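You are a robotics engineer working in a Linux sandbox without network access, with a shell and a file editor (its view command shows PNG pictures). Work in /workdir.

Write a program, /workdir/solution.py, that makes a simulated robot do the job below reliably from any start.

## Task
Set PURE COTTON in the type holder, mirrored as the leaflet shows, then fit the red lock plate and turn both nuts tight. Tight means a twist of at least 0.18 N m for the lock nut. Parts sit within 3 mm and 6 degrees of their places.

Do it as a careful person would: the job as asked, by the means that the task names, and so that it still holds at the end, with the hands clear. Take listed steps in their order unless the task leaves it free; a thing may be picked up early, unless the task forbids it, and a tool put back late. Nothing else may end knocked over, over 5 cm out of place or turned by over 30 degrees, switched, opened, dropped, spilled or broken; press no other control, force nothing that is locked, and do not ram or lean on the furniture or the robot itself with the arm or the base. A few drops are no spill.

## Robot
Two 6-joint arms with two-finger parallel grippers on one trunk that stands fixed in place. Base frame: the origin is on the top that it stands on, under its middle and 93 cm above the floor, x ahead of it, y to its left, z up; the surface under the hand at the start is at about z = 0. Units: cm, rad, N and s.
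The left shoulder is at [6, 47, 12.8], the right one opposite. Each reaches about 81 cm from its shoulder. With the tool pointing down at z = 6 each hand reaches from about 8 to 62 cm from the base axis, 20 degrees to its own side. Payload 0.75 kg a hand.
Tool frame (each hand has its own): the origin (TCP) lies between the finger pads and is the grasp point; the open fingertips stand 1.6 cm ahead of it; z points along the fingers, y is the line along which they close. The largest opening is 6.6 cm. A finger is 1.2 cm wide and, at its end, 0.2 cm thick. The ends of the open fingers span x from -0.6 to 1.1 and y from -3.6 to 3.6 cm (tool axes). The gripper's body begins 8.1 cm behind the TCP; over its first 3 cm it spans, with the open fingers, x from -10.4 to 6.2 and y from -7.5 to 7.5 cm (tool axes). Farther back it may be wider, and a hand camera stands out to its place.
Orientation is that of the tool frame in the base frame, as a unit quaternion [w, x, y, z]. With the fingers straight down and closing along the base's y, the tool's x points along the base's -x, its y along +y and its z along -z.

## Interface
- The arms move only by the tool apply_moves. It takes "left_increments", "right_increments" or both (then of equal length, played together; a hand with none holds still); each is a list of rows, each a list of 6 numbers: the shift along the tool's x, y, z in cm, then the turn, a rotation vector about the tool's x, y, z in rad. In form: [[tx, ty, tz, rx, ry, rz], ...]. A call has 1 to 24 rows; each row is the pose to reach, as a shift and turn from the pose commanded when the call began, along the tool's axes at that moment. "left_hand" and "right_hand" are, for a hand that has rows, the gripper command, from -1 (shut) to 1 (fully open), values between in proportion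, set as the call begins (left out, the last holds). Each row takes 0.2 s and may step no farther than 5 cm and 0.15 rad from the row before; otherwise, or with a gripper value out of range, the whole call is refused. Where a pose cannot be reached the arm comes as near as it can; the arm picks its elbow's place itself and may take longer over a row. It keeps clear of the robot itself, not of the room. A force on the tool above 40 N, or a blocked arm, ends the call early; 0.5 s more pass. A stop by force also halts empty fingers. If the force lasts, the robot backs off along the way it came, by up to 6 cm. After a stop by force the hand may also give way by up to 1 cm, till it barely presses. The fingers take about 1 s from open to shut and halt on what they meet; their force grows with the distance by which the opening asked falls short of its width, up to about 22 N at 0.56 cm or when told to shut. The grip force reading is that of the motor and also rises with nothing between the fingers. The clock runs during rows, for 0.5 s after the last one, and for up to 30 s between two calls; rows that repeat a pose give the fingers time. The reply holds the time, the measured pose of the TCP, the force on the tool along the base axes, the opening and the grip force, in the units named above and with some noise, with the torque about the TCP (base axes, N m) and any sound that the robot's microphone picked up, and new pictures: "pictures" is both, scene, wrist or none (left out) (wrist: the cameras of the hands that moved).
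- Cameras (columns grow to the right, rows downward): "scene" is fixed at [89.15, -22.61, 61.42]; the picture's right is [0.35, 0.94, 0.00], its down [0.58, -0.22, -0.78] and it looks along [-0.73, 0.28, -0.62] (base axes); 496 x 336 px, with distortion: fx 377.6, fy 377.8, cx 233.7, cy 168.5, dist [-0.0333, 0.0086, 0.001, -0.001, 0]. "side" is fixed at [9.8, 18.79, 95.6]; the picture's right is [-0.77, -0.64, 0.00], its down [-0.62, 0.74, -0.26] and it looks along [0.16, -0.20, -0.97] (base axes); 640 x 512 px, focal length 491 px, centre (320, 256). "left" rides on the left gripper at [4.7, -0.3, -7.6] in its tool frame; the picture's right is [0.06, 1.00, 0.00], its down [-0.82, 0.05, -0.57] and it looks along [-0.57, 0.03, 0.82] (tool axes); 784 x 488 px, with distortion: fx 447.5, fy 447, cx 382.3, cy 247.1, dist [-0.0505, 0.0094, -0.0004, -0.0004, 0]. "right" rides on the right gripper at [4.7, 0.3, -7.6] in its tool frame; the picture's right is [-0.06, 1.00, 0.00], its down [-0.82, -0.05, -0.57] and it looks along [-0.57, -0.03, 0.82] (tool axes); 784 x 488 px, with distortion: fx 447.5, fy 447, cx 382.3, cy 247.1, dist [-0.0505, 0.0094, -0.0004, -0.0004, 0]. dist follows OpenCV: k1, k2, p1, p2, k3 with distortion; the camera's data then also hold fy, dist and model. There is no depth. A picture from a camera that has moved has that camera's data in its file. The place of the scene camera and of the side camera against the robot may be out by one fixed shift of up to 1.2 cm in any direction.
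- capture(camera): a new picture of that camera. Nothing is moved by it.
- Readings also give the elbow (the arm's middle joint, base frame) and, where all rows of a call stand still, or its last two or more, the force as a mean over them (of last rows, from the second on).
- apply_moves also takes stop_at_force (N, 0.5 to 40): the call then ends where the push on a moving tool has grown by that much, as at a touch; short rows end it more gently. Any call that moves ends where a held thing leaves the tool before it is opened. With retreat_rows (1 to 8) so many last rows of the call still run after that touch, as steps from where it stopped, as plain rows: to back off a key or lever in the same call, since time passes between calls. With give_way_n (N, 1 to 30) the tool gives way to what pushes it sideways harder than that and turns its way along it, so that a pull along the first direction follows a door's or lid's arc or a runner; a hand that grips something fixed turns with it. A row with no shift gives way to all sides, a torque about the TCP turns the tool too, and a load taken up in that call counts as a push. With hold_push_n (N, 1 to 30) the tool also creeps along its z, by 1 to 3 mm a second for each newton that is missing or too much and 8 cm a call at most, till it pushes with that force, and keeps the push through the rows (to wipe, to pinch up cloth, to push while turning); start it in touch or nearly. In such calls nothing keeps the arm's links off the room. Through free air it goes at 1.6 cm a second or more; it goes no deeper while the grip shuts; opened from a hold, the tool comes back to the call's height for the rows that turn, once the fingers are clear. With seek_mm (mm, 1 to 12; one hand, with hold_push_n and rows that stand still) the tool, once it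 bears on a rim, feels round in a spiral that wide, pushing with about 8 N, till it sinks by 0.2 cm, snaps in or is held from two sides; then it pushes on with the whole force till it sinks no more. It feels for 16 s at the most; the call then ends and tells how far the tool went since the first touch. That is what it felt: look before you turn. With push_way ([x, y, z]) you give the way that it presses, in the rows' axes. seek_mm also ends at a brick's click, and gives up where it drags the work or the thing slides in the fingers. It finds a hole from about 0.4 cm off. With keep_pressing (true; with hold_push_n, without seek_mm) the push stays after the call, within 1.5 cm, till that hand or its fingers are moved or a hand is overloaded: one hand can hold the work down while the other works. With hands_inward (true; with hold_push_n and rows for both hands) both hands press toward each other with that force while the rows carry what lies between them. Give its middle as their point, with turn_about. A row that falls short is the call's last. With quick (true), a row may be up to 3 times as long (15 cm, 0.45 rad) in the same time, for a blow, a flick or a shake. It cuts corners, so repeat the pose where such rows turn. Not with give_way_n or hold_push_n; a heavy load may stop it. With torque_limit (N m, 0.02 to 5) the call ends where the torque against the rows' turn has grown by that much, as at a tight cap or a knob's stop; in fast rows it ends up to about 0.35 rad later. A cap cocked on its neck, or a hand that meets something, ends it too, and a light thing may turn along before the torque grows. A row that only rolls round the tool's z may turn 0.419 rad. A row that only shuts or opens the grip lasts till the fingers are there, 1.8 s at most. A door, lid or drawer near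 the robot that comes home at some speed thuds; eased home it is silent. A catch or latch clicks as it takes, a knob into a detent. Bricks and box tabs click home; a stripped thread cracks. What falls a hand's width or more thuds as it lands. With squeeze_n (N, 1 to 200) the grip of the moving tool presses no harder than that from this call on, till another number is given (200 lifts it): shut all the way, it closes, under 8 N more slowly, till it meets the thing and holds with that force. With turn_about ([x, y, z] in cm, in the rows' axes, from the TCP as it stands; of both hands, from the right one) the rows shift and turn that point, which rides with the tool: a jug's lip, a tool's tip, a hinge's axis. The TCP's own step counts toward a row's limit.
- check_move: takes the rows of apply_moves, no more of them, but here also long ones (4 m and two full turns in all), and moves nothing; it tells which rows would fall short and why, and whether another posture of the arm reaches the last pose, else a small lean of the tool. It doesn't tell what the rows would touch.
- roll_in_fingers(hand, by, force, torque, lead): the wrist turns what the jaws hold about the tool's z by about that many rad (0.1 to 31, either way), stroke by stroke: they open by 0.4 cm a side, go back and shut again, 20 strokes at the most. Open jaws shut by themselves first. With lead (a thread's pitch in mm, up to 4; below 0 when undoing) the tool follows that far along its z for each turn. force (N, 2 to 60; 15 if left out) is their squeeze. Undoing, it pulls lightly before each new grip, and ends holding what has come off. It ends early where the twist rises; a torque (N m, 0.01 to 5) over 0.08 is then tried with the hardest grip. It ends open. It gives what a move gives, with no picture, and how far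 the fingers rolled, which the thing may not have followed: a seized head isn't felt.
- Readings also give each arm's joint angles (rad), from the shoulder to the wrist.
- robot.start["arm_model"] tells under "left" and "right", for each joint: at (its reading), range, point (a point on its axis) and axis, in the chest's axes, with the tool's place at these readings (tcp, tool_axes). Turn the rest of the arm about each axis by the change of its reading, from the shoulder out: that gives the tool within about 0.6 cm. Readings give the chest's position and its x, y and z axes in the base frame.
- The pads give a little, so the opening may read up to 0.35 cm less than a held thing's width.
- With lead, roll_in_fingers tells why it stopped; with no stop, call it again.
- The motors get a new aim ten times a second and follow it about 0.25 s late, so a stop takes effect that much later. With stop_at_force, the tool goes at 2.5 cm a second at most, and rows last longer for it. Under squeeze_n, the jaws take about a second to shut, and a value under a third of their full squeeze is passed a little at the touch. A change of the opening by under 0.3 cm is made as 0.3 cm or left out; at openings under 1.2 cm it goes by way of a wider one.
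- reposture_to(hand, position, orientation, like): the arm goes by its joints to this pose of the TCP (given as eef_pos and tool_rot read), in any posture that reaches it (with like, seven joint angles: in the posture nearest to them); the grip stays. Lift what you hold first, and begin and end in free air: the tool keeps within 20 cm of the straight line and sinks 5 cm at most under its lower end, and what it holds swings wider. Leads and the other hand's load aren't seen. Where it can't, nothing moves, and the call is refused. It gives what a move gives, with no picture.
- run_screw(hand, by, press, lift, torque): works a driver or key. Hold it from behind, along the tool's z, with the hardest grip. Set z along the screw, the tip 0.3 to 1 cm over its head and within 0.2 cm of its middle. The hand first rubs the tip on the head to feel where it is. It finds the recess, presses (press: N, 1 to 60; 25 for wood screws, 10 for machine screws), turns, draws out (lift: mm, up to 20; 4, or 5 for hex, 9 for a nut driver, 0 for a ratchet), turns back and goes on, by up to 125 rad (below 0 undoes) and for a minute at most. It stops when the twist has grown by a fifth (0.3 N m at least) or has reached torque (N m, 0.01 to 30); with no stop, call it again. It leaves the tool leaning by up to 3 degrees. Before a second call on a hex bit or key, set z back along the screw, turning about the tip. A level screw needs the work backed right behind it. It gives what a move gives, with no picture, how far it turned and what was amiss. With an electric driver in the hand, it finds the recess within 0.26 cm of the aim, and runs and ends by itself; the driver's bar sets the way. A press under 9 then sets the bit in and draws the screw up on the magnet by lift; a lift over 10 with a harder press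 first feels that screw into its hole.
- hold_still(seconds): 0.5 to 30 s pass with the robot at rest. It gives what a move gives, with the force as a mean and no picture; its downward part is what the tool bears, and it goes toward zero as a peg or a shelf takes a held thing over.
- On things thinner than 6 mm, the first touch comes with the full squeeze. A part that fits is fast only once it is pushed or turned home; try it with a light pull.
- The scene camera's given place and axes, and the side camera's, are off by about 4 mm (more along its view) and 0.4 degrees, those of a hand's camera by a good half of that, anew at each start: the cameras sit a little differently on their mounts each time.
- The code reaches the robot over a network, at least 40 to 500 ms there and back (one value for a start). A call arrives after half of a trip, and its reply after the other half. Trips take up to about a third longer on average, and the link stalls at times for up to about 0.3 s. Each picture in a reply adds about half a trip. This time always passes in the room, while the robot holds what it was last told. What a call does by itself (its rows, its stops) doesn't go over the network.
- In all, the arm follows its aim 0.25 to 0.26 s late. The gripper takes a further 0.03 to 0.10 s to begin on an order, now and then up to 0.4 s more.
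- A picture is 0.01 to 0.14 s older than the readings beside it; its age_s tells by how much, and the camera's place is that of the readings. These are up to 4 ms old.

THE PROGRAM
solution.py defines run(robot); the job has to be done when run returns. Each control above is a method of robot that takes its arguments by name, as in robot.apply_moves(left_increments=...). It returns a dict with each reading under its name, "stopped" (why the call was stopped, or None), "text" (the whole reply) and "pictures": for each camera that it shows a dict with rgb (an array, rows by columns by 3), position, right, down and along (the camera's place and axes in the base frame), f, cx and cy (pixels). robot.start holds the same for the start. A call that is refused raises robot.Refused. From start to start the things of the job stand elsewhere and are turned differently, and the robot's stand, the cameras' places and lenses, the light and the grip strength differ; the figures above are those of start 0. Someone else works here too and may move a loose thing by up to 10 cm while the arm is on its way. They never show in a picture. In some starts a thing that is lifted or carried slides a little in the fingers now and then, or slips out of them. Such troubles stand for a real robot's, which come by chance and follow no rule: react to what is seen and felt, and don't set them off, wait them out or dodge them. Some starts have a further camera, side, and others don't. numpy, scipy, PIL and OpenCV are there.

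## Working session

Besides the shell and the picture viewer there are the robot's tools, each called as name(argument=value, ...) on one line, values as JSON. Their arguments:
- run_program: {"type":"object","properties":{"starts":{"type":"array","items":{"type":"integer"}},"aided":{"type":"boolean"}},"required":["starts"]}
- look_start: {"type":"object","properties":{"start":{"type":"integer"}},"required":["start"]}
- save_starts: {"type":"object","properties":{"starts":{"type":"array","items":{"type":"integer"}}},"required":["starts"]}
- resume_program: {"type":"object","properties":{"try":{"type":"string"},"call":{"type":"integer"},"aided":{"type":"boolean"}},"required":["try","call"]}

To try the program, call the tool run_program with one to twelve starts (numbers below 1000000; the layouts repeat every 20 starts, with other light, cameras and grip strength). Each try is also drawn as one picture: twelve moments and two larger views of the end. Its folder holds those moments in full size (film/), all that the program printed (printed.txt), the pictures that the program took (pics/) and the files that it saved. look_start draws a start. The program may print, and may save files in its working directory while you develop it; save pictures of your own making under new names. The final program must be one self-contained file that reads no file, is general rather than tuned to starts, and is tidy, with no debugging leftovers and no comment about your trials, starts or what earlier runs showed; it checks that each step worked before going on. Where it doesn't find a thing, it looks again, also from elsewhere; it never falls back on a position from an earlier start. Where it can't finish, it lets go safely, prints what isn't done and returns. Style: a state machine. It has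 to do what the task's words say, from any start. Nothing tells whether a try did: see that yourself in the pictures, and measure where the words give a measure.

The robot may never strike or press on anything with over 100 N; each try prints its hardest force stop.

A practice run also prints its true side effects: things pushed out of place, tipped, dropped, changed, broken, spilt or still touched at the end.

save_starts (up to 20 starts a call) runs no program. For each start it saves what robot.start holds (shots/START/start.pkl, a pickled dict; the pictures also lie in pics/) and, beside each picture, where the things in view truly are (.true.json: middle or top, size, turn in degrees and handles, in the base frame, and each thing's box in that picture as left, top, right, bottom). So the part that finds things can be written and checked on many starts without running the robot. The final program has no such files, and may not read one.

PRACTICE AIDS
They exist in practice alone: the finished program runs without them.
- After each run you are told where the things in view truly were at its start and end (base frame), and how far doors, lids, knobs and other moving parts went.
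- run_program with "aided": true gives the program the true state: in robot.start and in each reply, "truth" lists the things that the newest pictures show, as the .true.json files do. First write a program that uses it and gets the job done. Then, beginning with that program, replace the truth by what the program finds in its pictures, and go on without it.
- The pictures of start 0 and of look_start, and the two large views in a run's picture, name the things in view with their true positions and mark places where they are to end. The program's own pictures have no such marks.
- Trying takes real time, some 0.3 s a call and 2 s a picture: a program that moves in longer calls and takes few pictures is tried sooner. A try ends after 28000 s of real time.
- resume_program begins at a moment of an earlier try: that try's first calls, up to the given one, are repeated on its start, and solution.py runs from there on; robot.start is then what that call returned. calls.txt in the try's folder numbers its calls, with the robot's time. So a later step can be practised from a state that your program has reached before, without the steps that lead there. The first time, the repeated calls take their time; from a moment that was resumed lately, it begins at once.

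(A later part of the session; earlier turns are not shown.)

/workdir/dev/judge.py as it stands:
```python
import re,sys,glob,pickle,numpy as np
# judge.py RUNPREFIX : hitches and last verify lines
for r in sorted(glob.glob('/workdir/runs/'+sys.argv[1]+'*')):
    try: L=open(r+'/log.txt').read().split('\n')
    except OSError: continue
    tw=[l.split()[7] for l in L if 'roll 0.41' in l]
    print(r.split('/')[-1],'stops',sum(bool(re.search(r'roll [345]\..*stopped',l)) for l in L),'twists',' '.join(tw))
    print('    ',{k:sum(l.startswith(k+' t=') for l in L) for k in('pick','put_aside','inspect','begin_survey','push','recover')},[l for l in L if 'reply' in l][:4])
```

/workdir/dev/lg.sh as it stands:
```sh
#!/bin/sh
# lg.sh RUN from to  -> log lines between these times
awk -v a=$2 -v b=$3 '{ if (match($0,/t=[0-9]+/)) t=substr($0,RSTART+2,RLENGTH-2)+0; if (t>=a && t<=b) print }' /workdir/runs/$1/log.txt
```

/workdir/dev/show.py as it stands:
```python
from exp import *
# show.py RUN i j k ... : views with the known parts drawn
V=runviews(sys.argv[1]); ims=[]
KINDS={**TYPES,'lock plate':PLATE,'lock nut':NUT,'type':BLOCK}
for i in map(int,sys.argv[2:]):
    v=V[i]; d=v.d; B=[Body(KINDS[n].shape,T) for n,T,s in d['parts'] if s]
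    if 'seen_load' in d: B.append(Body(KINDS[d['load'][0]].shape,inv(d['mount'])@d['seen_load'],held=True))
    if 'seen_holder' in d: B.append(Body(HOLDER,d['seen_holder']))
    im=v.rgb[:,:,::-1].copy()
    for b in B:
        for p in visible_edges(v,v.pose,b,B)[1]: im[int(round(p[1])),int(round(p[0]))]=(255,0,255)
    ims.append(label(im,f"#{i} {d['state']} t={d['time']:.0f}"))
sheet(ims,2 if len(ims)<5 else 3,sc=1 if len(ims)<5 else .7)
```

run_program(starts=[169,170,171,172,173,174,175,176,177,178], aided=true)

```text
start 169: the program ran to its end; ended at 1195 s after 610 calls; force stops 0; side effects: none; picture: runs/034_start169/film.png
truly, at the start (base frame, cm): type holder middle [34.0, 0.6, 2.7], turned -90.0 degrees; diamond type middle [37.0, 19.2, 2.3], turned 178.0 degrees; letter e type middle [26.5, 1.7, 2.3], turned 134.0 degrees; letter r type middle [55.6, 12.1, 0.9], turned -103.0 degrees; letter u type middle [28.1, -15.7, 2.3], turned 75.0 degrees; letter p type middle [18.8, -9.3, 1.1], turned -90.0 degrees; diamond type middle [47.0, -21.3, 2.3], turned 7.0 degrees; letter n type middle [23.8, -6.0, 2.3], turned 65.0 degrees; letter o type middle [22.3, 1.1, 2.3], turned 172.0 degrees; letter t type middle [38.8, -21.8, 2.3], turned 72.0 degrees; letter t type middle [53.6, -0.3, 2.3], turned 15.0 degrees; letter o type middle [33.7, -21.8, 2.3], turned 10.0 degrees; letter c type middle [22.7, 20.4, 2.3], turned 116.0 degrees; lock plate middle [45.9, 3.0, 1.6], turned -107.0 degrees; lock nut middle [31.7, 14.3, 1.8], turned 8.0 degrees; lock nut middle [35.4, -16.1, 1.8], turned -97.0 degrees
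truly, at the end (base frame, cm): type holder middle [33.8, 0.9, 2.7], turned -92.0 degrees; diamond type middle [36.0, -1.5, 3.3], turned 88.0 degrees; letter e type middle [36.3, 5.8, 3.3], turned -92.0 degrees; letter r type middle [36.2, 4.1, 3.3], turned -92.0 degrees; letter u type middle [36.2, 2.2, 3.3], turned -92.0 degrees; letter p type middle [36.1, 0.4, 3.3], turned -92.0 degrees; diamond type middle [36.4, 7.6, 3.3], turned 88.0 degrees; letter n type middle [31.9, 7.9, 3.3], turned 88.0 degrees; letter o type middle [31.6, 0.5, 3.3], turned 88.0 degrees; letter t type middle [31.7, 4.1, 3.3], turned -92.0 degrees; letter t type middle [31.7, 2.4, 3.3], turned -92.0 degrees; letter o type middle [31.8, 5.9, 3.3], turned 88.0 degrees; letter c type middle [31.5, -1.4, 3.3], turned -92.0 degrees; lock plate middle [33.5, -5.2, 2.5], turned -92.0 degrees; lock nut middle [30.8, -6.2, 3.6], turned 30.0 degrees; lock nut middle [36.3, -6.4, 3.6], turned -77.0 degrees
[1195] The type is set, the plate is fitted and both nuts are tight.

start 170: the program ran to its end; ended at 1038 s after 508 calls; force stops 0; side effects: none; picture: runs/034_start170/film.png
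truly, at the start (base frame, cm): type holder middle [29.0, -4.4, 2.7], turned -90.0 degrees; diamond type middle [17.1, 7.4, 2.3], turned -93.0 degrees; letter e type middle [28.8, -17.6, 2.3], turned 25.0 degrees; letter r type middle [41.5, 9.6, 2.3], turned 143.0 degrees; letter u type middle [39.5, -19.7, 2.3], turned -151.0 degrees; letter p type middle [28.1, 12.8, 2.3], turned -45.0 degrees; diamond type middle [21.5, -2.8, 2.3], turned -68.0 degrees; letter n type middle [45.5, -24.5, 2.3], turned 121.0 degrees; letter o type middle [46.8, 11.2, 2.3], turned -179.0 degrees; letter t type middle [44.6, -9.6, 2.3], turned 114.0 degrees; letter t type middle [18.5, 14.2, 2.3], turned -102.0 degrees; letter o type middle [38.1, -5.4, 2.3], turned 2.0 degrees; letter c type middle [33.5, 12.0, 2.3], turned 122.0 degrees; lock plate middle [45.7, -1.8, 1.6], turned 18.0 degrees; lock nut middle [21.5, -25.7, 1.8], turned 33.0 degrees; lock nut middle [47.5, -13.9, 1.8], turned -153.0 degrees
truly, at the end (base frame, cm): type holder middle [28.7, -4.2, 2.7], turned -92.0 degrees; diamond type middle [31.2, 2.6, 3.3], turned -92.0 degrees; letter e type middle [31.1, 0.7, 3.3], turned -92.0 degrees; letter r type middle [31.1, -1.0, 3.3], turned -92.0 degrees; letter u type middle [31.0, -2.8, 3.3], turned -92.0 degrees; letter p type middle [31.0, -4.7, 3.3], turned -91.0 degrees; diamond type middle [30.9, -6.6, 3.3], turned -91.0 degrees; letter n type middle [26.7, 2.8, 3.3], turned 88.0 degrees; letter o type middle [26.4, -4.6, 3.3], turned 88.0 degrees; letter t type middle [26.5, -1.0, 3.3], turned -92.0 degrees; letter t type middle [26.5, -2.7, 3.3], turned -92.0 degrees; letter o type middle [26.6, 0.8, 3.3], turned 88.0 degrees; letter c type middle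 [26.4, -6.5, 3.3], turned -91.0 degrees; lock plate middle [28.5, -10.4, 2.5], turned -92.0 degrees; lock nut middle [25.7, -11.3, 3.6], turned -11.0 degrees; lock nut middle [31.3, -11.5, 3.6], turned 162.0 degrees
[1038] The type is set, the plate is fitted and both nuts are tight.

start 171: the program ran to its end; ended at 1493 s after 709 calls; force stops 0; side effects: none; picture: runs/034_start171/film.png
truly, at the start (base frame, cm): type holder middle [27.4, -0.4, 2.7], turned -76.0 degrees; diamond type middle [52.1, 12.2, 2.3], turned 94.0 degrees; letter e type middle [53.6, -13.4, 2.3], turned -40.0 degrees; letter r type middle [45.8, 17.7, 2.3], turned 18.0 degrees; letter u type middle [32.8, -25.1, 1.1], turned -22.0 degrees; letter p type middle [40.1, -0.8, 2.3], turned -83.0 degrees; diamond type middle [39.5, -15.5, 2.3], turned -74.0 degrees; letter n type middle [41.5, -25.0, 1.0], turned -27.0 degrees; letter o type middle [37.4, -6.8, 2.3], turned 47.0 degrees; letter t type middle [34.8, -16.7, 2.3], turned -104.0 degrees; letter t type middle [46.6, 23.2, 2.3], turned 97.0 degrees; letter o type middle [28.4, -14.9, 2.3], turned 96.0 degrees; letter c type middle [50.0, 17.2, 2.3], turned -111.0 degrees; lock plate middle [47.5, 5.8, 1.6], turned 81.0 degrees; lock nut middle [40.3, 20.1, 1.8], turned 108.0 degrees; lock nut middle [22.3, 11.9, 1.8], turned -178.0 degrees
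truly, at the end (base frame, cm): type holder middle [27.1, -0.6, 2.7], turned -79.0 degrees; diamond type middle [28.0, 6.6, 3.3], turned 101.0 degrees; letter e type middle [28.3, 4.8, 3.3], turned -79.0 degrees; letter r type middle [28.7, 3.1, 3.3], turned -79.0 degrees; letter u type middle [29.0, 1.3, 3.3], turned -79.0 degrees; letter p type middle [29.4, -0.5, 3.3], turned -79.0 degrees; diamond type middle [29.8, -2.5, 3.3], turned -79.0 degrees; letter n type middle [23.5, 5.8, 3.3], turned 101.0 degrees; letter o type middle [25.0, -1.5, 3.3], turned 101.0 degrees; letter t type middle [24.3, 2.0, 3.3], turned -79.0 degrees; letter t type middle [24.6, 0.4, 3.3], turned -79.0 degrees; letter o type middle [23.9, 3.8, 3.3], turned 101.0 degrees; letter c type middle [25.3, -3.4, 3.3], turned -79.0 degrees; lock plate middle [28.3, -6.6, 2.5], turned -79.0 degrees; lock nut middle [25.8, -8.2, 3.6], turned 36.0 degrees; lock nut middle [31.2, -7.1, 3.6], turned 93.0 degrees
[557] pick: the O slipped out of the right hand
[1493] The type is set, the plate is fitted and both nuts are tight.

start 172: the program ran to its end; ended at 1238 s after 652 calls; force stops 0; side effects: none; picture: runs/034_start172/film.png
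truly, at the start (base frame, cm): type holder middle [34.0, 0.6, 2.7], turned -90.0 degrees; diamond type middle [43.1, 5.9, 2.3], turned -91.0 degrees; letter e type middle [30.6, -11.1, 2.3], turned 119.0 degrees; letter r type middle [25.6, 17.6, 2.3], turned 31.0 degrees; letter u type middle [23.4, -15.6, 2.3], turned -11.0 degrees; letter p type middle [39.7, -14.1, 2.3], turned -88.0 degrees; diamond type middle [24.1, -7.1, 2.3], turned -52.0 degrees; letter n type middle [53.1, -5.5, 2.3], turned 122.0 degrees; letter o type middle [18.6, 13.2, 1.0], turned 142.0 degrees; letter t type middle [44.0, -18.6, 2.3], turned 145.0 degrees; letter t type middle [26.8, 8.9, 2.3], turned -90.0 degrees; letter o type middle [45.1, -11.5, 2.3], turned -178.0 degrees; letter c type middle [25.6, -1.9, 2.3], turned 93.0 degrees; lock plate middle [46.9, 17.7, 1.6], turned -138.0 degrees; lock nut middle [29.8, 22.3, 1.8], turned 124.0 degrees; lock nut middle [22.6, 2.0, 1.8], turned 80.0 degrees
truly, at the end (base frame, cm): type holder middle [33.5, 1.3, 2.7], turned -94.0 degrees; diamond type middle [36.2, 8.0, 3.3], turned -94.0 degrees; letter e type middle [36.1, 6.2, 3.3], turned -94.0 degrees; letter r type middle [36.0, 4.5, 3.3], turned -94.0 degrees; letter u type middle [35.9, 2.6, 3.3], turned -94.0 degrees; letter p type middle [35.8, 0.8, 3.3], turned -94.0 degrees; diamond type middle [35.6, -1.1, 3.3], turned -95.0 degrees; letter n type middle [31.7, 8.4, 3.3], turned 86.0 degrees; letter o type middle [31.2, 1.0, 3.3], turned -94.0 degrees; letter t type middle [31.5, 4.5, 3.3], turned -94.0 degrees; letter t type middle [31.4, 2.9, 3.3], turned -94.0 degrees; letter o type middle [31.6, 6.4, 3.3], turned 86.0 degrees; letter c type middle [31.1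, -1.0, 3.3], turned -94.0 degrees; lock plate middle [33.1, -4.9, 2.5], turned -94.0 degrees; lock nut middle [35.9, -6.1, 3.6], turned -8.0 degrees; lock nut middle [30.3, -5.7, 3.6], turned 87.0 degrees
[340] pick: the part was not gripped
[1238] The type is set, the plate is fitted and both nuts are tight.

start 173: the program ran to its end; ended at 1140 s after 625 calls; force stops 0; side effects: none; picture: runs/034_start173/film.png
truly, at the start (base frame, cm): type holder middle [25.7, -2.6, 2.7], turned -32.0 degrees; diamond type middle [17.9, 11.5, 2.3], turned 39.0 degrees; letter e type middle [22.3, -15.6, 2.3], turned 88.0 degrees; letter r type middle [20.5, -22.5, 2.3], turned -12.0 degrees; letter u type middle [31.9, -15.6, 2.3], turned 151.0 degrees; letter p type middle [43.4, -3.7, 2.3], turned -55.0 degrees; diamond type middle [31.6, -29.8, 1.1], turned 13.0 degrees; letter n type middle [48.6, -10.4, 2.3], turned -150.0 degrees; letter o type middle [48.3, 11.1, 2.3], turned -2.0 degrees; letter t type middle [19.6, -26.5, 2.3], turned 159.0 degrees; letter t type middle [27.0, 18.1, 2.3], turned -154.0 degrees; letter o type middle [43.9, -24.9, 2.3], turned -114.0 degrees; letter c type middle [37.2, 10.5, 2.3], turned 103.0 degrees; lock plate middle [42.0, 2.5, 1.6], turned -90.0 degrees; lock nut middle [45.6, -20.0, 1.8], turned 175.0 degrees; lock nut middle [41.6, 11.9, 1.8], turned 146.0 degrees
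truly, at the end (base frame, cm): type holder middle [25.5, -2.2, 2.7], turned -31.0 degrees; diamond type middle [20.8, 3.3, 3.3], turned -31.0 degrees; letter e type middle [22.4, 2.4, 3.3], turned -31.0 degrees; letter r type middle [23.9, 1.5, 3.3], turned -31.0 degrees; letter u type middle [25.4, 0.5, 3.3], turned -31.0 degrees; letter p type middle [27.0, -0.5, 3.3], turned -31.0 degrees; diamond type middle [28.6, -1.5, 3.3], turned 149.0 degrees; letter n type middle [18.4, -0.5, 3.3], turned 149.0 degrees; letter o type middle [24.7, -4.3, 3.3], turned -31.0 degrees; letter t type middle [21.7, -2.5, 3.3], turned -31.0 degrees; letter t type middle [23.1, -3.4, 3.3], turned -31.0 degrees; letter o type middle [20.1, -1.5, 3.3], turned -31.0 degrees; letter c type middle [26.4, -5.4, 3.3], turned -32.0 degrees; lock plate middle [30.7, -5.4, 2.5], turned -31.0 degrees; lock nut middle [30.2, -8.3, 3.6], turned 169.0 degrees; lock nut middle [33.1, -3.6, 3.6], turned 123.0 degrees
[100] pick: the part was not gripped
[916] set_part: the lock nut has not gone in
[1140] The type is set, the plate is fitted and both nuts are tight.

start 174: the program ran to its end; ended at 1307 s after 604 calls; force stops 0; side effects: none; picture: runs/034_start174/film.png
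truly, at the start (base frame, cm): type holder middle [27.4, -3.6, 2.7], turned -26.0 degrees; diamond type middle [18.6, 21.0, 1.0], turned 156.0 degrees; letter e type middle [46.0, -18.2, 2.3], turned -28.0 degrees; letter r type middle [30.5, 25.8, 0.9], turned 63.0 degrees; letter u type middle [28.6, 10.6, 2.3], turned 99.0 degrees; letter p type middle [51.7, -1.0, 2.3], turned 76.0 degrees; diamond type middle [46.3, -13.8, 2.3], turned 90.0 degrees; letter n type middle [40.9, -24.8, 1.0], turned 71.0 degrees; letter o type middle [47.8, 13.0, 2.3], turned 28.0 degrees; letter t type middle [42.6, -7.3, 2.3], turned 52.0 degrees; letter t type middle [50.1, 16.9, 2.3], turned -13.0 degrees; letter o type middle [42.7, 1.1, 2.3], turned 72.0 degrees; letter c type middle [36.0, 21.3, 2.3], turned 177.0 degrees; lock plate middle [21.2, 10.3, 1.6], turned 2.0 degrees; lock nut middle [38.2, 11.3, 1.8], turned -55.0 degrees; lock nut middle [52.7, 9.2, 1.8], turned -176.0 degrees
truly, at the end (base frame, cm): type holder middle [27.2, -3.5, 2.7], turned -28.0 degrees; diamond type middle [30.4, -2.6, 3.3], turned -28.0 degrees; letter e type middle [23.8, 0.8, 3.3], turned -28.0 degrees; letter r type middle [25.3, 0.0, 3.3], turned -28.0 degrees; letter u type middle [27.0, -0.8, 3.3], turned -28.0 degrees; letter p type middle [28.6, -1.7, 3.3], turned -28.0 degrees; diamond type middle [22.2, 1.7, 3.3], turned 152.0 degrees; letter n type middle [20.0, -2.2, 3.3], turned 152.0 degrees; letter o type middle [26.6, -5.7, 3.3], turned -28.0 degrees; letter t type middle [23.4, -4.1, 3.3], turned -28.0 degrees; letter t type middle [24.9, -4.9, 3.3], turned -28.0 degrees; letter o type middle [21.8, -3.2, 3.3], turned 152.0 degrees; letter c type middle [28.3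, -6.6, 3.3], turned -28.0 degrees; lock plate middle [32.7, -6.4, 2.5], turned -28.0 degrees; lock nut middle [32.3, -9.3, 3.6], turned -4.0 degrees; lock nut middle [34.9, -4.4, 3.6], turned 149.0 degrees
[1307] The type is set, the plate is fitted and both nuts are tight.

start 175: the program ran to its end; ended at 1128 s after 611 calls; force stops 0; side effects: none; picture: runs/034_start175/film.png
truly, at the start (base frame, cm): type holder middle [27.6, -5.3, 2.7], turned -88.0 degrees; diamond type middle [42.7, 14.9, 2.3], turned -149.0 degrees; letter e type middle [16.6, -23.9, 2.3], turned 36.0 degrees; letter r type middle [27.9, 16.1, 2.3], turned -169.0 degrees; letter u type middle [44.0, 8.0, 2.3], turned 149.0 degrees; letter p type middle [28.0, -20.5, 2.3], turned 44.0 degrees; diamond type middle [43.9, -4.2, 2.3], turned 70.0 degrees; letter n type middle [35.8, -24.1, 2.3], turned 69.0 degrees; letter o type middle [22.8, 17.3, 2.3], turned 143.0 degrees; letter t type middle [46.5, -9.9, 2.3], turned 55.0 degrees; letter t type middle [16.3, 13.5, 2.3], turned 178.0 degrees; letter o type middle [16.2, 7.6, 2.3], turned -135.0 degrees; letter c type middle [13.8, -11.7, 0.9], turned -19.0 degrees; lock plate middle [42.0, 2.5, 1.6], turned -90.0 degrees; lock nut middle [35.1, -8.2, 1.8], turned 89.0 degrees; lock nut middle [37.9, -12.8, 1.8], turned -59.0 degrees
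truly, at the end (base frame, cm): type holder middle [27.1, -5.1, 2.7], turned -89.0 degrees; diamond type middle [29.4, -7.3, 3.3], turned 91.0 degrees; letter e type middle [29.3, 0.0, 3.3], turned -89.0 degrees; letter r type middle [29.3, -1.7, 3.3], turned -89.0 degrees; letter u type middle [29.3, -3.6, 3.3], turned -89.0 degrees; letter p type middle [29.4, -5.4, 3.3], turned -89.0 degrees; diamond type middle [29.2, 1.8, 3.3], turned 91.0 degrees; letter n type middle [24.7, 1.8, 3.3], turned 91.0 degrees; letter o type middle [24.9, -5.5, 3.3], turned 91.0 degrees; letter t type middle [24.8, -2.0, 3.3], turned -89.0 degrees; letter t type middle [24.8, -3.7, 3.3], turned -89.0 degrees; letter o type middle [24.8, -0.1, 3.3], turned -89.0 degrees; letter c type middle [24.9, -7.5, 3.3], turned -89.0 degrees; lock plate middle [27.3, -11.2, 2.5], turned -88.0 degrees; lock nut middle [30.0, -12.2, 3.6], turned 81.0 degrees; lock nut middle [24.4, -12.3, 3.6], turned -36.0 degrees
[145] set_part: the diamond does not go in
[165] set_part: the diamond does not go in
[186] set_part: the diamond does not go in
[1128] The type is set, the plate is fitted and both nuts are tight.

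start 176: the program ran to its end; ended at 1040 s after 531 calls; force stops 0; side effects: none; picture: runs/034_start176/film.png
truly, at the start (base frame, cm): type holder middle [34.0, 0.6, 2.7], turned -90.0 degrees; diamond type middle [22.2, 1.1, 2.3], turned 92.0 degrees; letter e type middle [22.0, 7.1, 2.3], turned -176.0 degrees; letter r type middle [43.0, -2.7, 2.3], turned -131.0 degrees; letter u type middle [45.9, -21.3, 2.3], turned -104.0 degrees; letter p type middle [26.3, 10.5, 2.3], turned 154.0 degrees; diamond type middle [26.1, -12.3, 2.3], turned 87.0 degrees; letter n type middle [18.9, -16.6, 1.0], turned 111.0 degrees; letter o type middle [36.5, 16.6, 2.3], turned -63.0 degrees; letter t type middle [41.7, -10.1, 2.3], turned -133.0 degrees; letter t type middle [52.2, 18.5, 2.3], turned 29.0 degrees; letter o type middle [28.8, -21.5, 2.3], turned 164.0 degrees; letter c type middle [47.5, 12.6, 2.3], turned -176.0 degrees; lock plate middle [47.0, 7.5, 1.6], turned -90.0 degrees; lock nut middle [28.1, 19.6, 1.8], turned 141.0 degrees; lock nut middle [52.1, -5.2, 1.8], turned 171.0 degrees
truly, at the end (base frame, cm): type holder middle [33.7, 1.2, 2.7], turned -91.0 degrees; diamond type middle [36.0, 8.1, 3.3], turned 89.0 degrees; letter e type middle [36.0, 6.2, 3.3], turned -91.0 degrees; letter r type middle [36.0, 4.5, 3.3], turned -91.0 degrees; letter u type middle [35.9, 2.6, 3.3], turned -91.0 degrees; letter p type middle [35.9, 0.8, 3.3], turned -91.0 degrees; diamond type middle [35.9, -1.1, 3.3], turned 89.0 degrees; letter n type middle [31.5, 8.2, 3.3], turned -91.0 degrees; letter o type middle [31.4, 0.8, 3.3], turned -91.0 degrees; letter t type middle [31.4, 4.4, 3.3], turned -91.0 degrees; letter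 t type middle [31.4, 2.7, 3.3], turned -91.0 degrees; letter o type middle [31.5, 6.2, 3.3], turned 89.0 degrees; letter c type middle [31.4, -1.1, 3.3], turned -91.0 degrees; lock plate middle [33.6, -4.9, 2.5], turned -91.0 degrees; lock nut middle [30.8, -5.9, 3.6], turned 25.0 degrees; lock nut middle [36.4, -6.0, 3.6], turned -156.0 degrees
[1040] The type is set, the plate is fitted and both nuts are tight.

start 177: the program ran to its end; ended at 1232 s after 640 calls; force stops 0; side effects: none; picture: runs/034_start177/film.png
truly, at the start (base frame, cm): type holder middle [23.5, -1.5, 2.7], turned -99.0 degrees; diamond type middle [42.1, -2.0, 2.3], turned -27.0 degrees; letter e type middle [33.5, -3.6, 2.3], turned 52.0 degrees; letter r type middle [41.3, 18.7, 2.3], turned -167.0 degrees; letter u type middle [33.0, -25.1, 1.1], turned -9.0 degrees; letter p type middle [25.9, 26.0, 0.9], turned -106.0 degrees; diamond type middle [46.3, -21.2, 2.3], turned -114.0 degrees; letter n type middle [51.5, -15.3, 2.3], turned 123.0 degrees; letter o type middle [49.7, 16.8, 2.3], turned 85.0 degrees; letter t type middle [39.1, -25.2, 0.8], turned 2.0 degrees; letter t type middle [32.4, 13.9, 2.3], turned -161.0 degrees; letter o type middle [39.7, 2.0, 2.3], turned 78.0 degrees; letter c type middle [39.8, 9.8, 2.3], turned 139.0 degrees; lock plate middle [47.0, 7.5, 1.6], turned -90.0 degrees; lock nut middle [53.7, -4.6, 1.8], turned 13.0 degrees; lock nut middle [45.6, -16.6, 1.8], turned -75.0 degrees
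truly, at the end (base frame, cm): type holder middle [23.2, -1.5, 2.7], turned -100.0 degrees; diamond type middle [26.6, 4.9, 3.3], turned -100.0 degrees; letter e type middle [26.3, 3.1, 3.3], turned -100.0 degrees; letter r type middle [26.0, 1.4, 3.3], turned -100.0 degrees; letter u type middle [25.7, -0.4, 3.3], turned -100.0 degrees; letter p type middle [25.4, -2.2, 3.3], turned -100.0 degrees; diamond type middle [25.1, -4.1, 3.3], turned -100.0 degrees; letter n type middle [22.3, 5.8, 3.3], turned -100.0 degrees; letter o type middle [20.9, -1.5, 3.3], turned 80.0 degrees; letter t type middle [21.3, 0.3, 3.3], turned -100.0 degrees; letter t type middle [21.5, 2.0, 3.3], turned -100.0 degrees; letter o type middle [21.9, 3.8, 3.3], turned 80.0 degrees; letter c type middle [20.6, -3.5, 3.3], turned -100.0 degrees; lock plate middle [22.2, -7.6, 2.5], turned -100.0 degrees; lock nut middle [19.2, -8.1, 3.6], turned -7.0 degrees; lock nut middle [24.8, -9.0, 3.6], turned -48.0 degrees
[1232] The type is set, the plate is fitted and both nuts are tight.

start 178: the program ran to its end; ended at 1133 s after 591 calls; force stops 0; side effects: none; picture: runs/034_start178/film.png
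truly, at the start (base frame, cm): type holder middle [35.9, -2.3, 2.7], turned 85.0 degrees; diamond type middle [39.8, 10.5, 2.3], turned 116.0 degrees; letter e type middle [37.5, -21.3, 2.3], turned 170.0 degrees; letter r type middle [18.6, 18.6, 0.9], turned 23.0 degrees; letter u type middle [44.7, -18.1, 2.3], turned 157.0 degrees; letter p type middle [18.6, -0.7, 0.9], turned 114.0 degrees; diamond type middle [22.4, -15.4, 2.3], turned -46.0 degrees; letter n type middle [23.7, 4.8, 2.3], turned -125.0 degrees; letter o type middle [44.0, -10.2, 2.3], turned -127.0 degrees; letter t type middle [51.7, 0.4, 2.3], turned 70.0 degrees; letter t type middle [30.0, 14.7, 2.3], turned 168.0 degrees; letter o type middle [48.5, -15.1, 2.3], turned -15.0 degrees; letter c type middle [43.8, 19.0, 2.3], turned 19.0 degrees; lock plate middle [50.5, 6.3, 1.6], turned -88.0 degrees; lock nut middle [23.7, 15.3, 1.8], turned -97.0 degrees; lock nut middle [53.1, 15.1, 1.8], turned 94.0 degrees
truly, at the end (base frame, cm): type holder middle [35.5, -2.4, 2.7], turned 88.0 degrees; diamond type middle [33.0, -9.2, 3.3], turned 88.0 degrees; letter e type middle [33.1, -7.3, 3.3], turned 88.0 degrees; letter r type middle [33.2, -5.6, 3.3], turned 88.0 degrees; letter u type middle [33.2, -3.8, 3.3], turned 88.0 degrees; letter p type middle [33.3, -1.9, 3.3], turned 88.0 degrees; diamond type middle [33.4, 0.0, 3.3], turned -92.0 degrees; letter n type middle [37.5, -9.4, 3.3], turned -92.0 degrees; letter o type middle [37.8, -2.1, 3.3], turned -92.0 degrees; letter t type middle [37.7, -5.6, 3.3], turned 88.0 degrees; letter t type middle [37.7, -3.9, 3.3], turned 88.0 degrees; letter o type middle [37.6, -7.5, 3.3], turned 88.0 degrees; letter c type middle [37.9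, -0.1, 3.3], turned 88.0 degrees; lock plate middle [35.8, 3.7, 2.5], turned 88.0 degrees; lock nut middle [33.0, 4.9, 3.6], turned -153.0 degrees; lock nut middle [38.6, 4.7, 3.6], turned 69.0 degrees
[1133] The type is set, the plate is fitted and both nuts are tight.
```

```bash
cd /workdir; python3 dev/judge.py 034; bash dev/lg.sh 034_start175 105 250 | cut -c1-150
```

```text
034_start169 stops 2 twists 0.32 0.22 0.30
     {'pick': 19, 'put_aside': 4, 'inspect': 4, 'begin_survey': 1, 'push': 0, 'recover': 0} []
034_start170 stops 2 twists 0.28 0.46 0.15 0.41
     {'pick': 15, 'put_aside': 0, 'inspect': 0, 'begin_survey': 1, 'push': 0, 'recover': 0} []
034_start171 stops 2 twists 0.02 0.28 0.28 0.13 0.21 0.26 0.11 0.42
     {'pick': 22, 'put_aside': 6, 'inspect': 4, 'begin_survey': 2, 'push': 0, 'recover': 1} ["      reply: ['stopped in row 6 (right hand): the held thing left the tool; the commanded pose is now the measured one']"]
034_start172 stops 2 twists 0.30 0.27 0.11 0.06 0.31 0.31
     {'pick': 19, 'put_aside': 3, 'inspect': 5, 'begin_survey': 1, 'push': 0, 'recover': 1} ["      reply: ['the left tool went since the first touch: [-0.01, -0.14, -0.27]', 'stopped in row 3 (left hand): it sank and bears again, or is held from two sides; the commanded pose is now the measured one']"]
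034_start173 stops 2 twists 0.12 0.33 0.22 0.23 0.18 0.11 0.28 0.15
     {'pick': 18, 'put_aside': 2, 'inspect': 3, 'begin_survey': 1, 'push': 0, 'recover': 2} ["      reply: ['the right tool went since the first touch: [0.0, 0.03, -1.5]', 'stopped in row 3 (right hand): it sank and bears again, or is held from two sides; the commanded pose is now the measured one']"]
034_start174 stops 2 twists 0.16 0.40 0.35
     {'pick': 19, 'put_aside': 4, 'inspect': 6, 'begin_survey': 1, 'push': 0, 'recover': 0} []
034_start175 stops 2 twists 0.13 0.39 0.29 0.16 0.42
     {'pick': 17, 'put_aside': 2, 'inspect': 1, 'begin_survey': 1, 'push': 0, 'recover': 3} []
034_start176 stops 2 twists 0.03 0.39 0.25 0.43
     {'pick': 16, 'put_aside': 1, 'inspect': 1, 'begin_survey': 1, 'push': 0, 'recover': 0} []
034_start177 stops 2 twists 0.20 0.39 0.16 0.49
     {'pick': 20, 'put_aside': 5, 'inspect': 6, 'begin_survey': 1, 'push': 0, 'recover': 0} ["      reply: ['the right tool went since the first touch: [-0.2, 0.02, -0.59]', 'stopped in row 3 (right hand): it sank and bears again, or is held from two sides; the commanded pose is now the measured one']"]
034_start178 stops 2 twists 0.20 0.21 0.46 0.38
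     {'pick': 18, 'put_aside': 3, 'inspect': 2, 'begin_survey': 1, 'push': 0, 'recover': 0} []
   look #23 left t=106
      searched 0.94 n99 moved [-0.07  0.   -0.08  0.01 -0.38 -0.05]
      confirm diamond@[43.38 -4.53  2.1 ]y69t1
go_down t=106 cpu=11 left
         nudge miss [0.09 0.12 0.03]  F [16. 16.  1.] t=108
         nudge miss [-0.01  0.11  0.39]  F [11. 12.  0.] t=110
        steer [-0.01  0.11  0.39]
         nudge miss [-0.01 -0.04 -0.26]  F [11. 11.  0.] t=112
         nudge miss [0.   0.03 0.41]  F [-14. -12.  -3.] t=114
         nudge miss [0.05 0.01 0.26]  F [4. 4. 1.] t=115
         nudge miss [0.01 0.04 0.09]  F [-0.  1.  0.] t=117
        steer [0.01 0.04 0.09]
pick t=117 cpu=11 left
         shut gap 2.13 gf 29.3
         nudge miss [0.13 0.09 0.31]  F [10.  8.  3.] t=121
set_part t=121 cpu=11 left
   look #24 left t=123
      load 0.92 n67 vs plan [-0.02 -0.   -0.08  0.23 -0.44  0.11] gap 2.13
      holder 0.75 off [-0.74 -0.17 -0.08 -0.46  0.58 -0.54] at [27.   -4.76] -89.1 true [27.6, -5.3] -88.0
         nudge miss [-0.33 -0.21 -0.26]  F [ 1.  1. -3.] t=126
         nudge miss [-0.04 -0.22 -0.02]  F [-3. -3. -4.] t=127
        steer [-0.04 -0.22 -0.02]
   look #25 left t=127
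      load 0.90 n67 vs plan [-0.05  0.   -0.09  0.32 -0.38  0.11] gap 2.13
      holder 0.67 off [ 0.06 -0.01  0.01 -0.69  0.07  0.05] at [26.99 -4.82] -89.1 true [27.6, -5.3] -88.0
         nudge miss [0.03 0.06 0.06]  F [ 1.  0. -1.] t=129
        steer [0.03 0.06 0.06]
         nudge miss [0.14 0.11 0.53]  F [3. 2. 3.] t=131
         nudge miss [-0.02  0.12 -0.01] trim F [ 1. -0. -0.] t=133
         nudge miss [ 0.04 -0.03  0.03] trim F [ 1.  1. -1.] t=134
        steer [ 0.17 -0.03  0.01]
         nudge miss [0.22 0.05 0.43]  F [4. 2. 0.] t=136
         nudge miss [ 0.15 -0.    0.13] trim F [6. 2. 2.] t=137
         nudge miss [0.15 0.01 0.06] trim F [ 5. -1.  1.] t=139
        steer [0.2  0.05 0.  ]
         nudge miss [0.2  0.01 0.39]  F [9. 2. 4.] t=140
         nudge miss [ 0.1  -0.02  0.12] trim F [10.  4.  3.] t=142
        steer [ 0.15 -0.02  0.03]
         nudge miss [ 0.17 -0.06  0.4 ]  F [ 3. -2.  4.] t=143
         nudge miss [-0.04 -0.06 -0.02] trim F [ 6. -1.  4.] t=145
        steer [ 0.14 -0.06 -0.02]
set_part: the diamond does not go in
recover t=145 cpu=12 left
         nudge miss [-0.83  0.06 -1.83]  F [ 6.  4. -2.] t=148
choose_for_load t=148 cpu=12 left
set_part t=148 cpu=12 left
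   look #26 left t=150
      load 0.91 n67 vs plan [ 0.02 -0.    0.02  0.01  0.05 -0.02] gap 2.13
      holder 0.77 off [-0.55  0.01 -0.04 -0.1   0.29  0.41] at [26.99 -4.27] -88.6 true [27.6, -4.9] -88.0
         nudge miss [-0.15 -0.17 -0.06]  F [-0.  0. -1.] t=152
        steer [-0.15 -0.17 -0.06]
   look #27 left t=152
      load 0.90 n67 vs plan [-0.01  0.    0.    0.02  0.08 -0.07] gap 2.13
      holder 0.60 off [ 0.01  0.01 -0.11  0.11  0.3   0.07] at [26.99 -4.28] -88.6 true [27.6, -4.9] -88.0
         nudge miss [ 0.03  0.03 -0.01]  F [ 2.  2. -1.] t=154
        steer [ 0.03  0.03 -0.01]
         nudge miss [0.28 0.12 0.64]  F [4. 4. 5.] t=156
         nudge miss [0.16 0.03 0.07] trim F [1. 0. 2.] t=158
         nudge miss [ 0.15 -0.01  0.18] trim F [5. 2. 2.] t=159
        steer [0.21 0.01 0.02]
         nudge miss [ 0.19 -0.01  0.61]  F [7. 2. 7.] t=161
        steer [ 0.19 -0.01 -0.  ]
         nudge miss [0.17 0.07 0.6 ]  F [3. 2. 9.] t=162
         nudge miss [-0.02 -0.05 -0.07] trim F [9. 4. 9.] t=164
        steer [ 0.14 -0.05 -0.08]
         nudge miss [ 0.15 -0.    0.57]  F [ 2. -0. 11.] t=165
        steer [ 0.14 -0.   -0.  ]
set_part: the diamond does not go in
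recover t=165 cpu=13 left
         nudge miss [-0.89 -0.2  -2.18]  F [-4. -3. -4.] t=168
choose_for_load t=168 cpu=13 left
set_part t=168 cpu=13 left
   look #28 left t=170
      load 0.89 n66 vs plan [ 0.07  0.01  0.03  0.36 -1.21  0.15] gap 2.13
      holder 0.78 off [-0.39  0.03 -0.04 -0.21  0.27 -0.04] at [27.01 -3.89] -88.6 true [27.6, -4.9] -88.0
         nudge miss [-0.04  0.09 -0.04]  F [ 2.  2. -0.] t=173
        steer [-0.04  0.09 -0.04]
   look #29 left t=173
      load 0.90 n66 vs plan [ 0.05  0.02  0.02  0.5  -1.24  0.16] gap 2.13
      holder 0.64 off [ 0.4  -0.05 -0.11 -0.34  0.26  0.06] at [26.97 -4.29] -88.6 true [27.6, -4.9] -88.0
         nudge miss [0.02 0.02 0.05]  F [ 2.  1. -0.] t=175
        steer [0.02 0.02 0.05]
         nudge miss [0.17 0.2  0.61]  F [2. 3. 5.] t=177
         nudge miss [ 0.01  0.05 -0.02] trim F [1. 0. 1.] t=178
        steer [ 0.18  0.05 -0.02]
         nudge miss [0.2  0.02 0.58]  F [ 0. -0.  4.] t=180
        steer [ 0.2   0.02 -0.  ]
         nudge miss [0.18 0.07 0.57]  F [-1.  0.  7.] t=182
         nudge miss [0.04 0.04 0.03] trim F [-2. -2.  5.] t=183
         nudge miss [ 0.11 -0.02  0.07] trim F [ 0. -0.  6.] t=184
        steer [ 0.17  0.02 -0.  ]
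         nudge miss [0.15 0.04 0.56]  F [ 0. -1. 10.] t=186
        steer [ 0.15  0.03 -0.  ]
set_part: the diamond does not go in
recover t=186 cpu=13 left
         nudge miss [-0.56 -0.22 -2.03]  F [ 5.  4. -2.] t=189
choose_for_load t=189 cpu=13 left
put_aside t=189 cpu=14 left
   look #30 left t=192
      load 0.92 n67 vs plan [ 0.06  0.01  0.02  0.08 -0.95  0.11] gap 2.13
         nudge miss [0.14 0.06 0.08]  F [ 9.  6. -0.] t=194
        steer [0.14 0.06 0.08]
         nudge miss [-0.05 -0.05 -0.02]  F [-4. -2. -2.] t=196
        steer [-0.05 -0.05 -0.02]
         nudge miss [ 0.14 -0.06  0.17]  F [ 3.  1. -2.] t=200
   look #31 left t=200
approach t=200 cpu=15 left
   left diamond@[35.83 -2.97  2.29]y109t0 -> place tooltilt 10 open 4.2 cost 1.4
   look #32 left t=203
      searched 0.93 n97 moved [-0.02  0.   -0.06  0.03 -0.14 -0.04]
      confirm diamond@[35.75 -2.88  2.16]y109t0
go_down t=203 cpu=15 left
         nudge miss [0.14 0.03 0.25]  F [8. 5. 2.] t=205
         nudge miss [0.03 0.03 0.08]  F [-1. -1. -1.] t=207
        steer [0.03 0.03 0.08]
         nudge miss [-0.05  0.01  0.1 ]  F [-1.  1. -1.] t=209
        steer [-0.05  0.01  0.1 ]
pick t=209 cpu=15 left
         shut gap 2.13 gf 28.9
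         nudge miss [-0.07 -0.03 -0.45]  F [-0. -0. -3.] t=213
set_part t=213 cpu=15 left
   look #33 left t=215
      load 0.94 n69 vs plan [-0.12  0.   -0.09  0.02 -0.7  -0.06] gap 2.13
      holder 0.70 off [ 0.04  0.12  0.01 -0.13 -0.12  0.14] at [27.09 -4.33] -88.4 true [27.6, -4.9] -88.0
         nudge miss [ 0.03 -0.07 -0.09]  F [ 0. -1. -1.] t=218
        steer [ 0.03 -0.07 -0.09]
   look #34 left t=218
      load 0.93 n69 vs plan [-0.12 -0.   -0.09  0.08 -0.67 -0.08] gap 2.13
      holder 0.58 off [ 0.46 -0.04  0.08 -0.35 -0.85 -0.11] at [27.06 -4.79] -88.5 true [27.6, -4.9] -88.0
         nudge miss [-0.02 -0.01 -0.03]  F [ 3.  2. -1.] t=220
        steer [-0.02 -0.01 -0.03]
         nudge miss [ 0.03 -0.02  0.08]  F [4. 3. 0.] t=221
         nudge miss [0.07 0.01 0.12]  F [9. 4. 1.] t=222
        steer [0.07 0.01 0.12]
         nudge miss [ 0.39 -0.1   0.11]  F [ 6.  2. -3.] t=224
         nudge miss [ 0.2  -0.18  0.03]  F [ 5. -1. -4.] t=226
         nudge miss [ 0.03 -0.    0.01] trim F [10.  3. -1.] t=227
        steer [ 0.03 -0.18 -0.  ]
        steer [ 0.03 -0.18  0.17]
   look #35 left t=227
      load 0.73 n69 vs plan [-0.07  0.01 -0.04  0.18 -1.02  0.04] gap 2.13
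      holder 0.71 off [-0.18 -0.06 -0.05 -0.55 -0.21  0.96] at [27.   -4.62] -87.6 true [27.5, -4.4] -87.0
release t=227 cpu=16 left
         nudge miss [-0.62  0.11 -0.43]  F [-7. -5. -6.] t=231
   look #36 left t=233
      holder 0.77 off [-0.04  0.07  0.01 -0.21 -0.08  0.07] at [27.06 -4.58] -87.5 true [27.5, -4.4] -87.0
      place diamond 0.80 n80 off [ 0.14 -0.04  0.01  0.02  0.05  0.35]
approach t=233 cpu=16 left
   right N@[ 35.69 -24.02   2.26]y69t0 -> place tooltilt 0 open 4.2 cost 5.7
   look #37 right t=240
      searched 0.97 n129 moved [ 0.01 -0.   -0.04 -0.05  0.08  0.02]
      confirm N@[ 35.59 -24.23   2.18]y69t0
go_down t=240 cpu=17 right
         nudge miss [-0.1  -0.01  0.11]  F [ 2. -1. -1.] t=243
         nudge miss [-0.12  0.05 -0.01]  F [-1.  2. -0.] t=244
        steer [-0.12  0.05 -0.01]
         nudge miss [0.04 0.13 0.04]  F [-0.  1.  1.] t=246
        steer [0.04 0.13 0.04]
pick t=246 cpu=17 right
         shut gap 2.11 gf 28.6
         nudge miss [ 0.11 -0.15 -0.62]  F [-3.  6. -2.] t=250
set_part t=250 cpu=17 right
```

```bash
cd /workdir/dev; python3 show.py 034_start175 24 25 28 34; sed -n 110,233p ../src/c_vision.py; sed -n 1,75p ../src/b_shapes.py
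```

```text
    """

    def __init__(self, shape, T, spread=None, held=False):
        self.shape, self.pose, self.held = shape, T.copy(), held
        self.spread = np.maximum(np.zeros(6) if spread is None else spread, 1e-5)
        self.score, self.count, self.error = 0., 0, np.zeros(6)

    def in_camera(self, camera):
        return self.pose if self.held else inv(camera) @ self.pose


def blocked(eye, points, boxes):
    rays = points - eye
    rays = np.where(abs(rays) < 1e-9, 1e-9, rays)
    out = np.zeros(len(points), bool)
    for low, high in boxes:
        a, b = (np.add(low, 0.015) - eye) / rays, (np.subtract(high, 0.015) - eye) / rays
        out |= np.maximum(np.minimum(a, b).max(1), 0) < np.minimum(np.maximum(a, b).min(1), 1)
    return out


def visible_edges(view, camera, body, others):
    """The body's edge points that the camera can see: own coordinates, pixels and picture normals."""
    T = body.in_camera(camera)
    eye = inv(T)[:3, 3]
    points, tangents = body.shape.outline(eye)
    seen = apply(T, points)
    pixels = view.pixels(seen)
    along = view.pixels(seen + 0.01 * tangents @ T[:3, :3].T) - pixels
    good = (seen[:, 2] > 2) & view.sees(pixels) & (norm(along) * seen[:, 2] > 0.002 * view.focal[0])
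    good &= ~blocked(eye, points, body.shape.boxes)
    for other in others:
        if other is not body and good.any():
            back = inv(other.in_camera(camera))
            good[good] = ~blocked(back[:3, 3], apply(back, seen[good]), other.shape.cover)
    along = unit(along[good])
    return points[good], pixels[good], np.c_[along[:, 1], -along[:, 0]]


def fit(view, bodies, reaches=(6, 4, 3, 2), cover=(), doubt=None, start=None):
    """Move the bodies so that their edges lie on the picture's; sets each one's pose, score and error.

    With `doubt`, the covariance of the view's pose, the camera moves too, beginning at `start`.
    Returns the camera's pose and the information matrix of that pose which the picture gave.
    """
    camera = view.pose if start is None else start
    prior = np.diag(np.concatenate([np.full(6, 1e-5)] + [b.spread for b in bodies]) ** -2.)
    if doubt is not None:
        prior[:6, :6] = np.linalg.inv(doubt)
    moved = np.r_[pose_to_twist(inv(view.pose) @ camera), np.zeros(6 * len(bodies))]
    info = np.zeros_like(prior)
    everything = list(bodies) + list(cover)
    for reach in reaches:
        matches = []
        for body in bodies:
            points, pixels, normals = visible_edges(view, camera, body, everything)
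            body.count = len(points)
            offset, strength = view.find_edges(pixels, normals, reach) if len(points) else (np.zeros(0), np.zeros(0))
            weight = np.clip((strength - 0.2) / 0.5, 0, 1)
            matches.append((points, pixels + offset[:, None] * normals, normals, weight))
        for _ in range(3):
            info[:] = 0
            pull = np.zeros(len(prior))
            for k, (body, (points, targets, normals, weight)) in enumerate(zip(bodies, matches)):
                T = body.in_camera(camera)
                seen = apply(T, points)
                miss = ((view.pixels(seen) - targets) * normals).sum(1)
                slope = normals * view.focal / seen[:, 2:]
                slope = np.c_[slope, -(slope * seen[:, :2]).sum(1) / seen[:, 2]]
                own = slope @ T[:3, :3]
                J = np.c_[-slope, -np.cross(seen, slope), own, np.cross(points, own)]
                if body.held:
                    J[:, :6] = 0
                scale = max(0.6, reach / 4)
                w = weight / (1 + (miss / scale) ** 2) / (3 * scale) ** 2
                at = np.r_[:6, 6 * k + 6:6 * k + 12]
                info[np.ix_(at, at)] += J.T @ (J * w[:, None])
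                pull[at] += J.T @ (w * miss)
                body.score = float((weight * np.exp(-0.5 * (miss / 1.1) ** 2)).sum() / max(len(points), 8))
            step = -np.linalg.solve(info + prior, pull + prior @ moved)
            moved += step
            camera = camera @ twist_to_pose(step[:6])
            for k, body in enumerate(bodies):
                body.pose = body.pose @ twist_to_pose(step[6 * k + 6:6 * k + 12])
    covariance = np.linalg.inv(info + prior)
    for k, body in enumerate(bodies):
        body.error = np.sqrt(np.diag(covariance))[6 * k + 6:6 * k + 12]
    return camera, np.linalg.inv(covariance[:6, :6]) - prior[:6, :6]


def best_shifts(view, pixels, normals, reach, rolls=(0,), keep=3):
    """The rolls (about the picture's centre) and shifts that put most of these edge points on edges."""
    maps = view.edge_maps()
    steps = np.arange(-(reach // 3), reach // 3 + 1) * 3.
    grid = np.stack(np.meshgrid(steps, steps), -1).reshape(-1, 2)
    found = []
    for roll in rolls:
        turn = rot(Z * roll)[:2, :2]
        bins = np.round((np.arctan2(normals[:, 1], normals[:, 0]) + roll) / (np.pi / 8)).astype(int) % 8
        moved = (pixels - view.K[:2, 2]) @ turn.T + view.K[:2, 2] + grid[:, None]
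        at = np.clip(np.round(moved / 2), 0, np.array(maps.shape[:0:-1]) - 1).astype(int)
        score = np.where(view.sees(moved), maps[bins, at[..., 1], at[..., 0]], 0.15).mean(1)
        table = score.reshape(len(steps), -1).astype(np.float32)
        for i in np.flatnonzero(table == cv2.dilate(table, np.ones((3, 3)))):
            found.append((score[i], roll, grid[i]))
    return sorted(found, key=lambda f: -f[0])[:keep]


def camera_guesses(view, bodies, reach, rolls=(0,), keep=3, cover=()):
    """Camera poses, turned a little from the view's, under which the bodies' edges meet the picture's."""
    edges = [visible_edges(view, view.pose, body, list(bodies) + list(cover)) for body in bodies]
    pixels, normals = np.vstack([e[1] for e in edges]), np.vstack([e[2] for e in edges])
    if len(pixels) < 8:
        return [view.pose]
    every = max(1, len(pixels) // 200)
    middle = pixels.mean(0) - view.K[:2, 2]
    out = []
    for _, roll, by in best_shifts(view, pixels[::every], normals[::every], reach, rolls, keep):
        rolled = rot(Z * roll)[:2, :2] @ middle
        turn = turn_between(unit(np.r_[rolled / view.focal, 1]), unit(np.r_[(rolled + by) / view.focal, 1]))
        out.append(view.pose @ pose((turn @ rot(Z * roll)).T))
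    return out


# ---------------------------------------------------------------- the parts and the hand

class Shape:
    """Edge points with their directions, solid boxes that hide them, and upright round posts."""

    def __init__(self, lines=(), boxes=(), rings=(), posts=(), cover=None, spacing=0.25):
        self.boxes, self.posts = list(boxes), list(posts)
        self.cover = self.boxes if cover is None else cover
        points, tangents = [np.zeros((0, 3))], [np.zeros((0, 3))]
        for a, b in lines:
            a, b = np.array(a, float), np.array(b, float)
            count = max(1, int(round(norm(b - a) / spacing)))
            points.append(a + np.outer((np.arange(count) + 0.7) / (count + 0.4), b - a))
            tangents.append(np.tile(unit(b - a), (count, 1)))
        for centre, radius, count in rings:
            angles = np.arange(count) * 2 * np.pi / count
            points.append(centre + radius * np.c_[np.cos(angles), np.sin(angles), 0 * angles])
            tangents.append(np.c_[-np.sin(angles), np.cos(angles), 0 * angles])
        self.points, self.tangents = np.vstack(points), np.vstack(tangents)

    def outline(self, eye):
        points, tangents = [self.points], [self.tangents]
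        for x, y, radius, low, high in self.posts:
            to_eye = (eye - (x, y, 0)) * (1, 1, 0)
            if norm(to_eye) > 1.3 * radius:
                angle = np.arccos(radius / norm(to_eye))
                for side in (-1, 1):
                    foot = (x, y, 0) + rot(Z * side * angle) @ unit(to_eye) * radius
                    points.append(foot + np.outer(np.linspace(low, high, 6), Z))
                    tangents.append(np.tile(Z, (6, 1)))
        return np.vstack(points), np.vstack(tangents)


def box_lines(low, high):
    points = corners(low, high)
    return [(a, b) for a, b in itertools.combinations(points, 2) if (a != b).sum() == 1]


def holder_shape(whole, wall=1.96, wall_back=-8.8, outer=4.49):
    """The holder with all its edges, or only with the crosswise ones, which tell its ends apart."""
    length, width = HOLDER_SIZE / 2
    lines = [((x, -outer, wall), (x, outer, wall)) for x in (wall_back, WALL_X)]
    lines += [((RAIL_END, -1.06, z), (RAIL_END, 1.06, z)) for z in (FLOOR, RAIL)]
    boxes = [((-length, -width, 0), (length, width, FLOOR)), ((wall_back, -outer, 0), (WALL_X, outer, wall)),
             ((WALL_X, -1.06, 0), (RAIL_END, 1.06, RAIL)),
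             ((WALL_X, 3.45, 0), (RAIL_END, outer, RAIL)), ((WALL_X, -outer, 0), (RAIL_END, -3.45, RAIL))]
    for s in (1, -1):
        lines += [((s * length, -width, z), (s * length, width, z)) for z in (0, FLOOR)]
        lines += [((-length, s * width, z), (length, s * width, z)) for z in (0, FLOOR)]
        lines += [((WALL_X, s * y, z), (RAIL_END, s * y, z))
                  for y, z in ((outer, RAIL), (3.455, RAIL), (1.06, RAIL), (3.41, FLOOR), (1.1, FLOOR))]
        lines += [((RAIL_END, s * y, FLOOR), (RAIL_END, s * y, RAIL)) for y in (3.45, 1.06)]
        lines += [((RAIL_END, s * 3.45, z), (RAIL_END, s * outer, z)) for z in (FLOOR, RAIL)]
        lines += [((WALL_X, s * 1.1, FLOOR), (WALL_X, s * 3.41, FLOOR))]
    lines = [(a, b) for a, b in lines if whole or a[0] == b[0]]
    return Shape(lines, boxes, posts=[(STUD_X, s * STUD_Y, 0.285, FLOOR + 0.5, 2.9) for s in (1, -1)], spacing=0.35)


def arc(x, y, half_width, half_height, first, last):
    angles = np.linspace(first, last, 25) * DEG
    return list(zip(x + half_width * np.cos(angles), y + half_height * np.sin(angles)))


def glyph_picture(strokes, per_cm):
    """A type's face, 3 cm square with y running down the rows: 1 on the raised strokes, 0 elsewhere."""
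    picture = np.zeros((300, 300), np.uint8)
    for line in strokes:
        line = np.array(line, float)
        side = unit(np.gradient(line, axis=0))[:, ::-1] * (0.145, -0.145)
        for quad in np.stack([line[:-1] + side[:-1], line[1:] + side[1:], line[1:] - side[1:], line[:-1] - side[:-1]], 1):
            cv2.fillConvexPoly(picture, np.int32(np.round(quad * 1600 + 149.5 * 16)), 1, cv2.LINE_8, 4)
    picture[:60] = picture[240:] = 0
    return cv2.resize(picture.astype(np.float32), (3 * per_cm,) * 2, interpolation=cv2.INTER_AREA)
```

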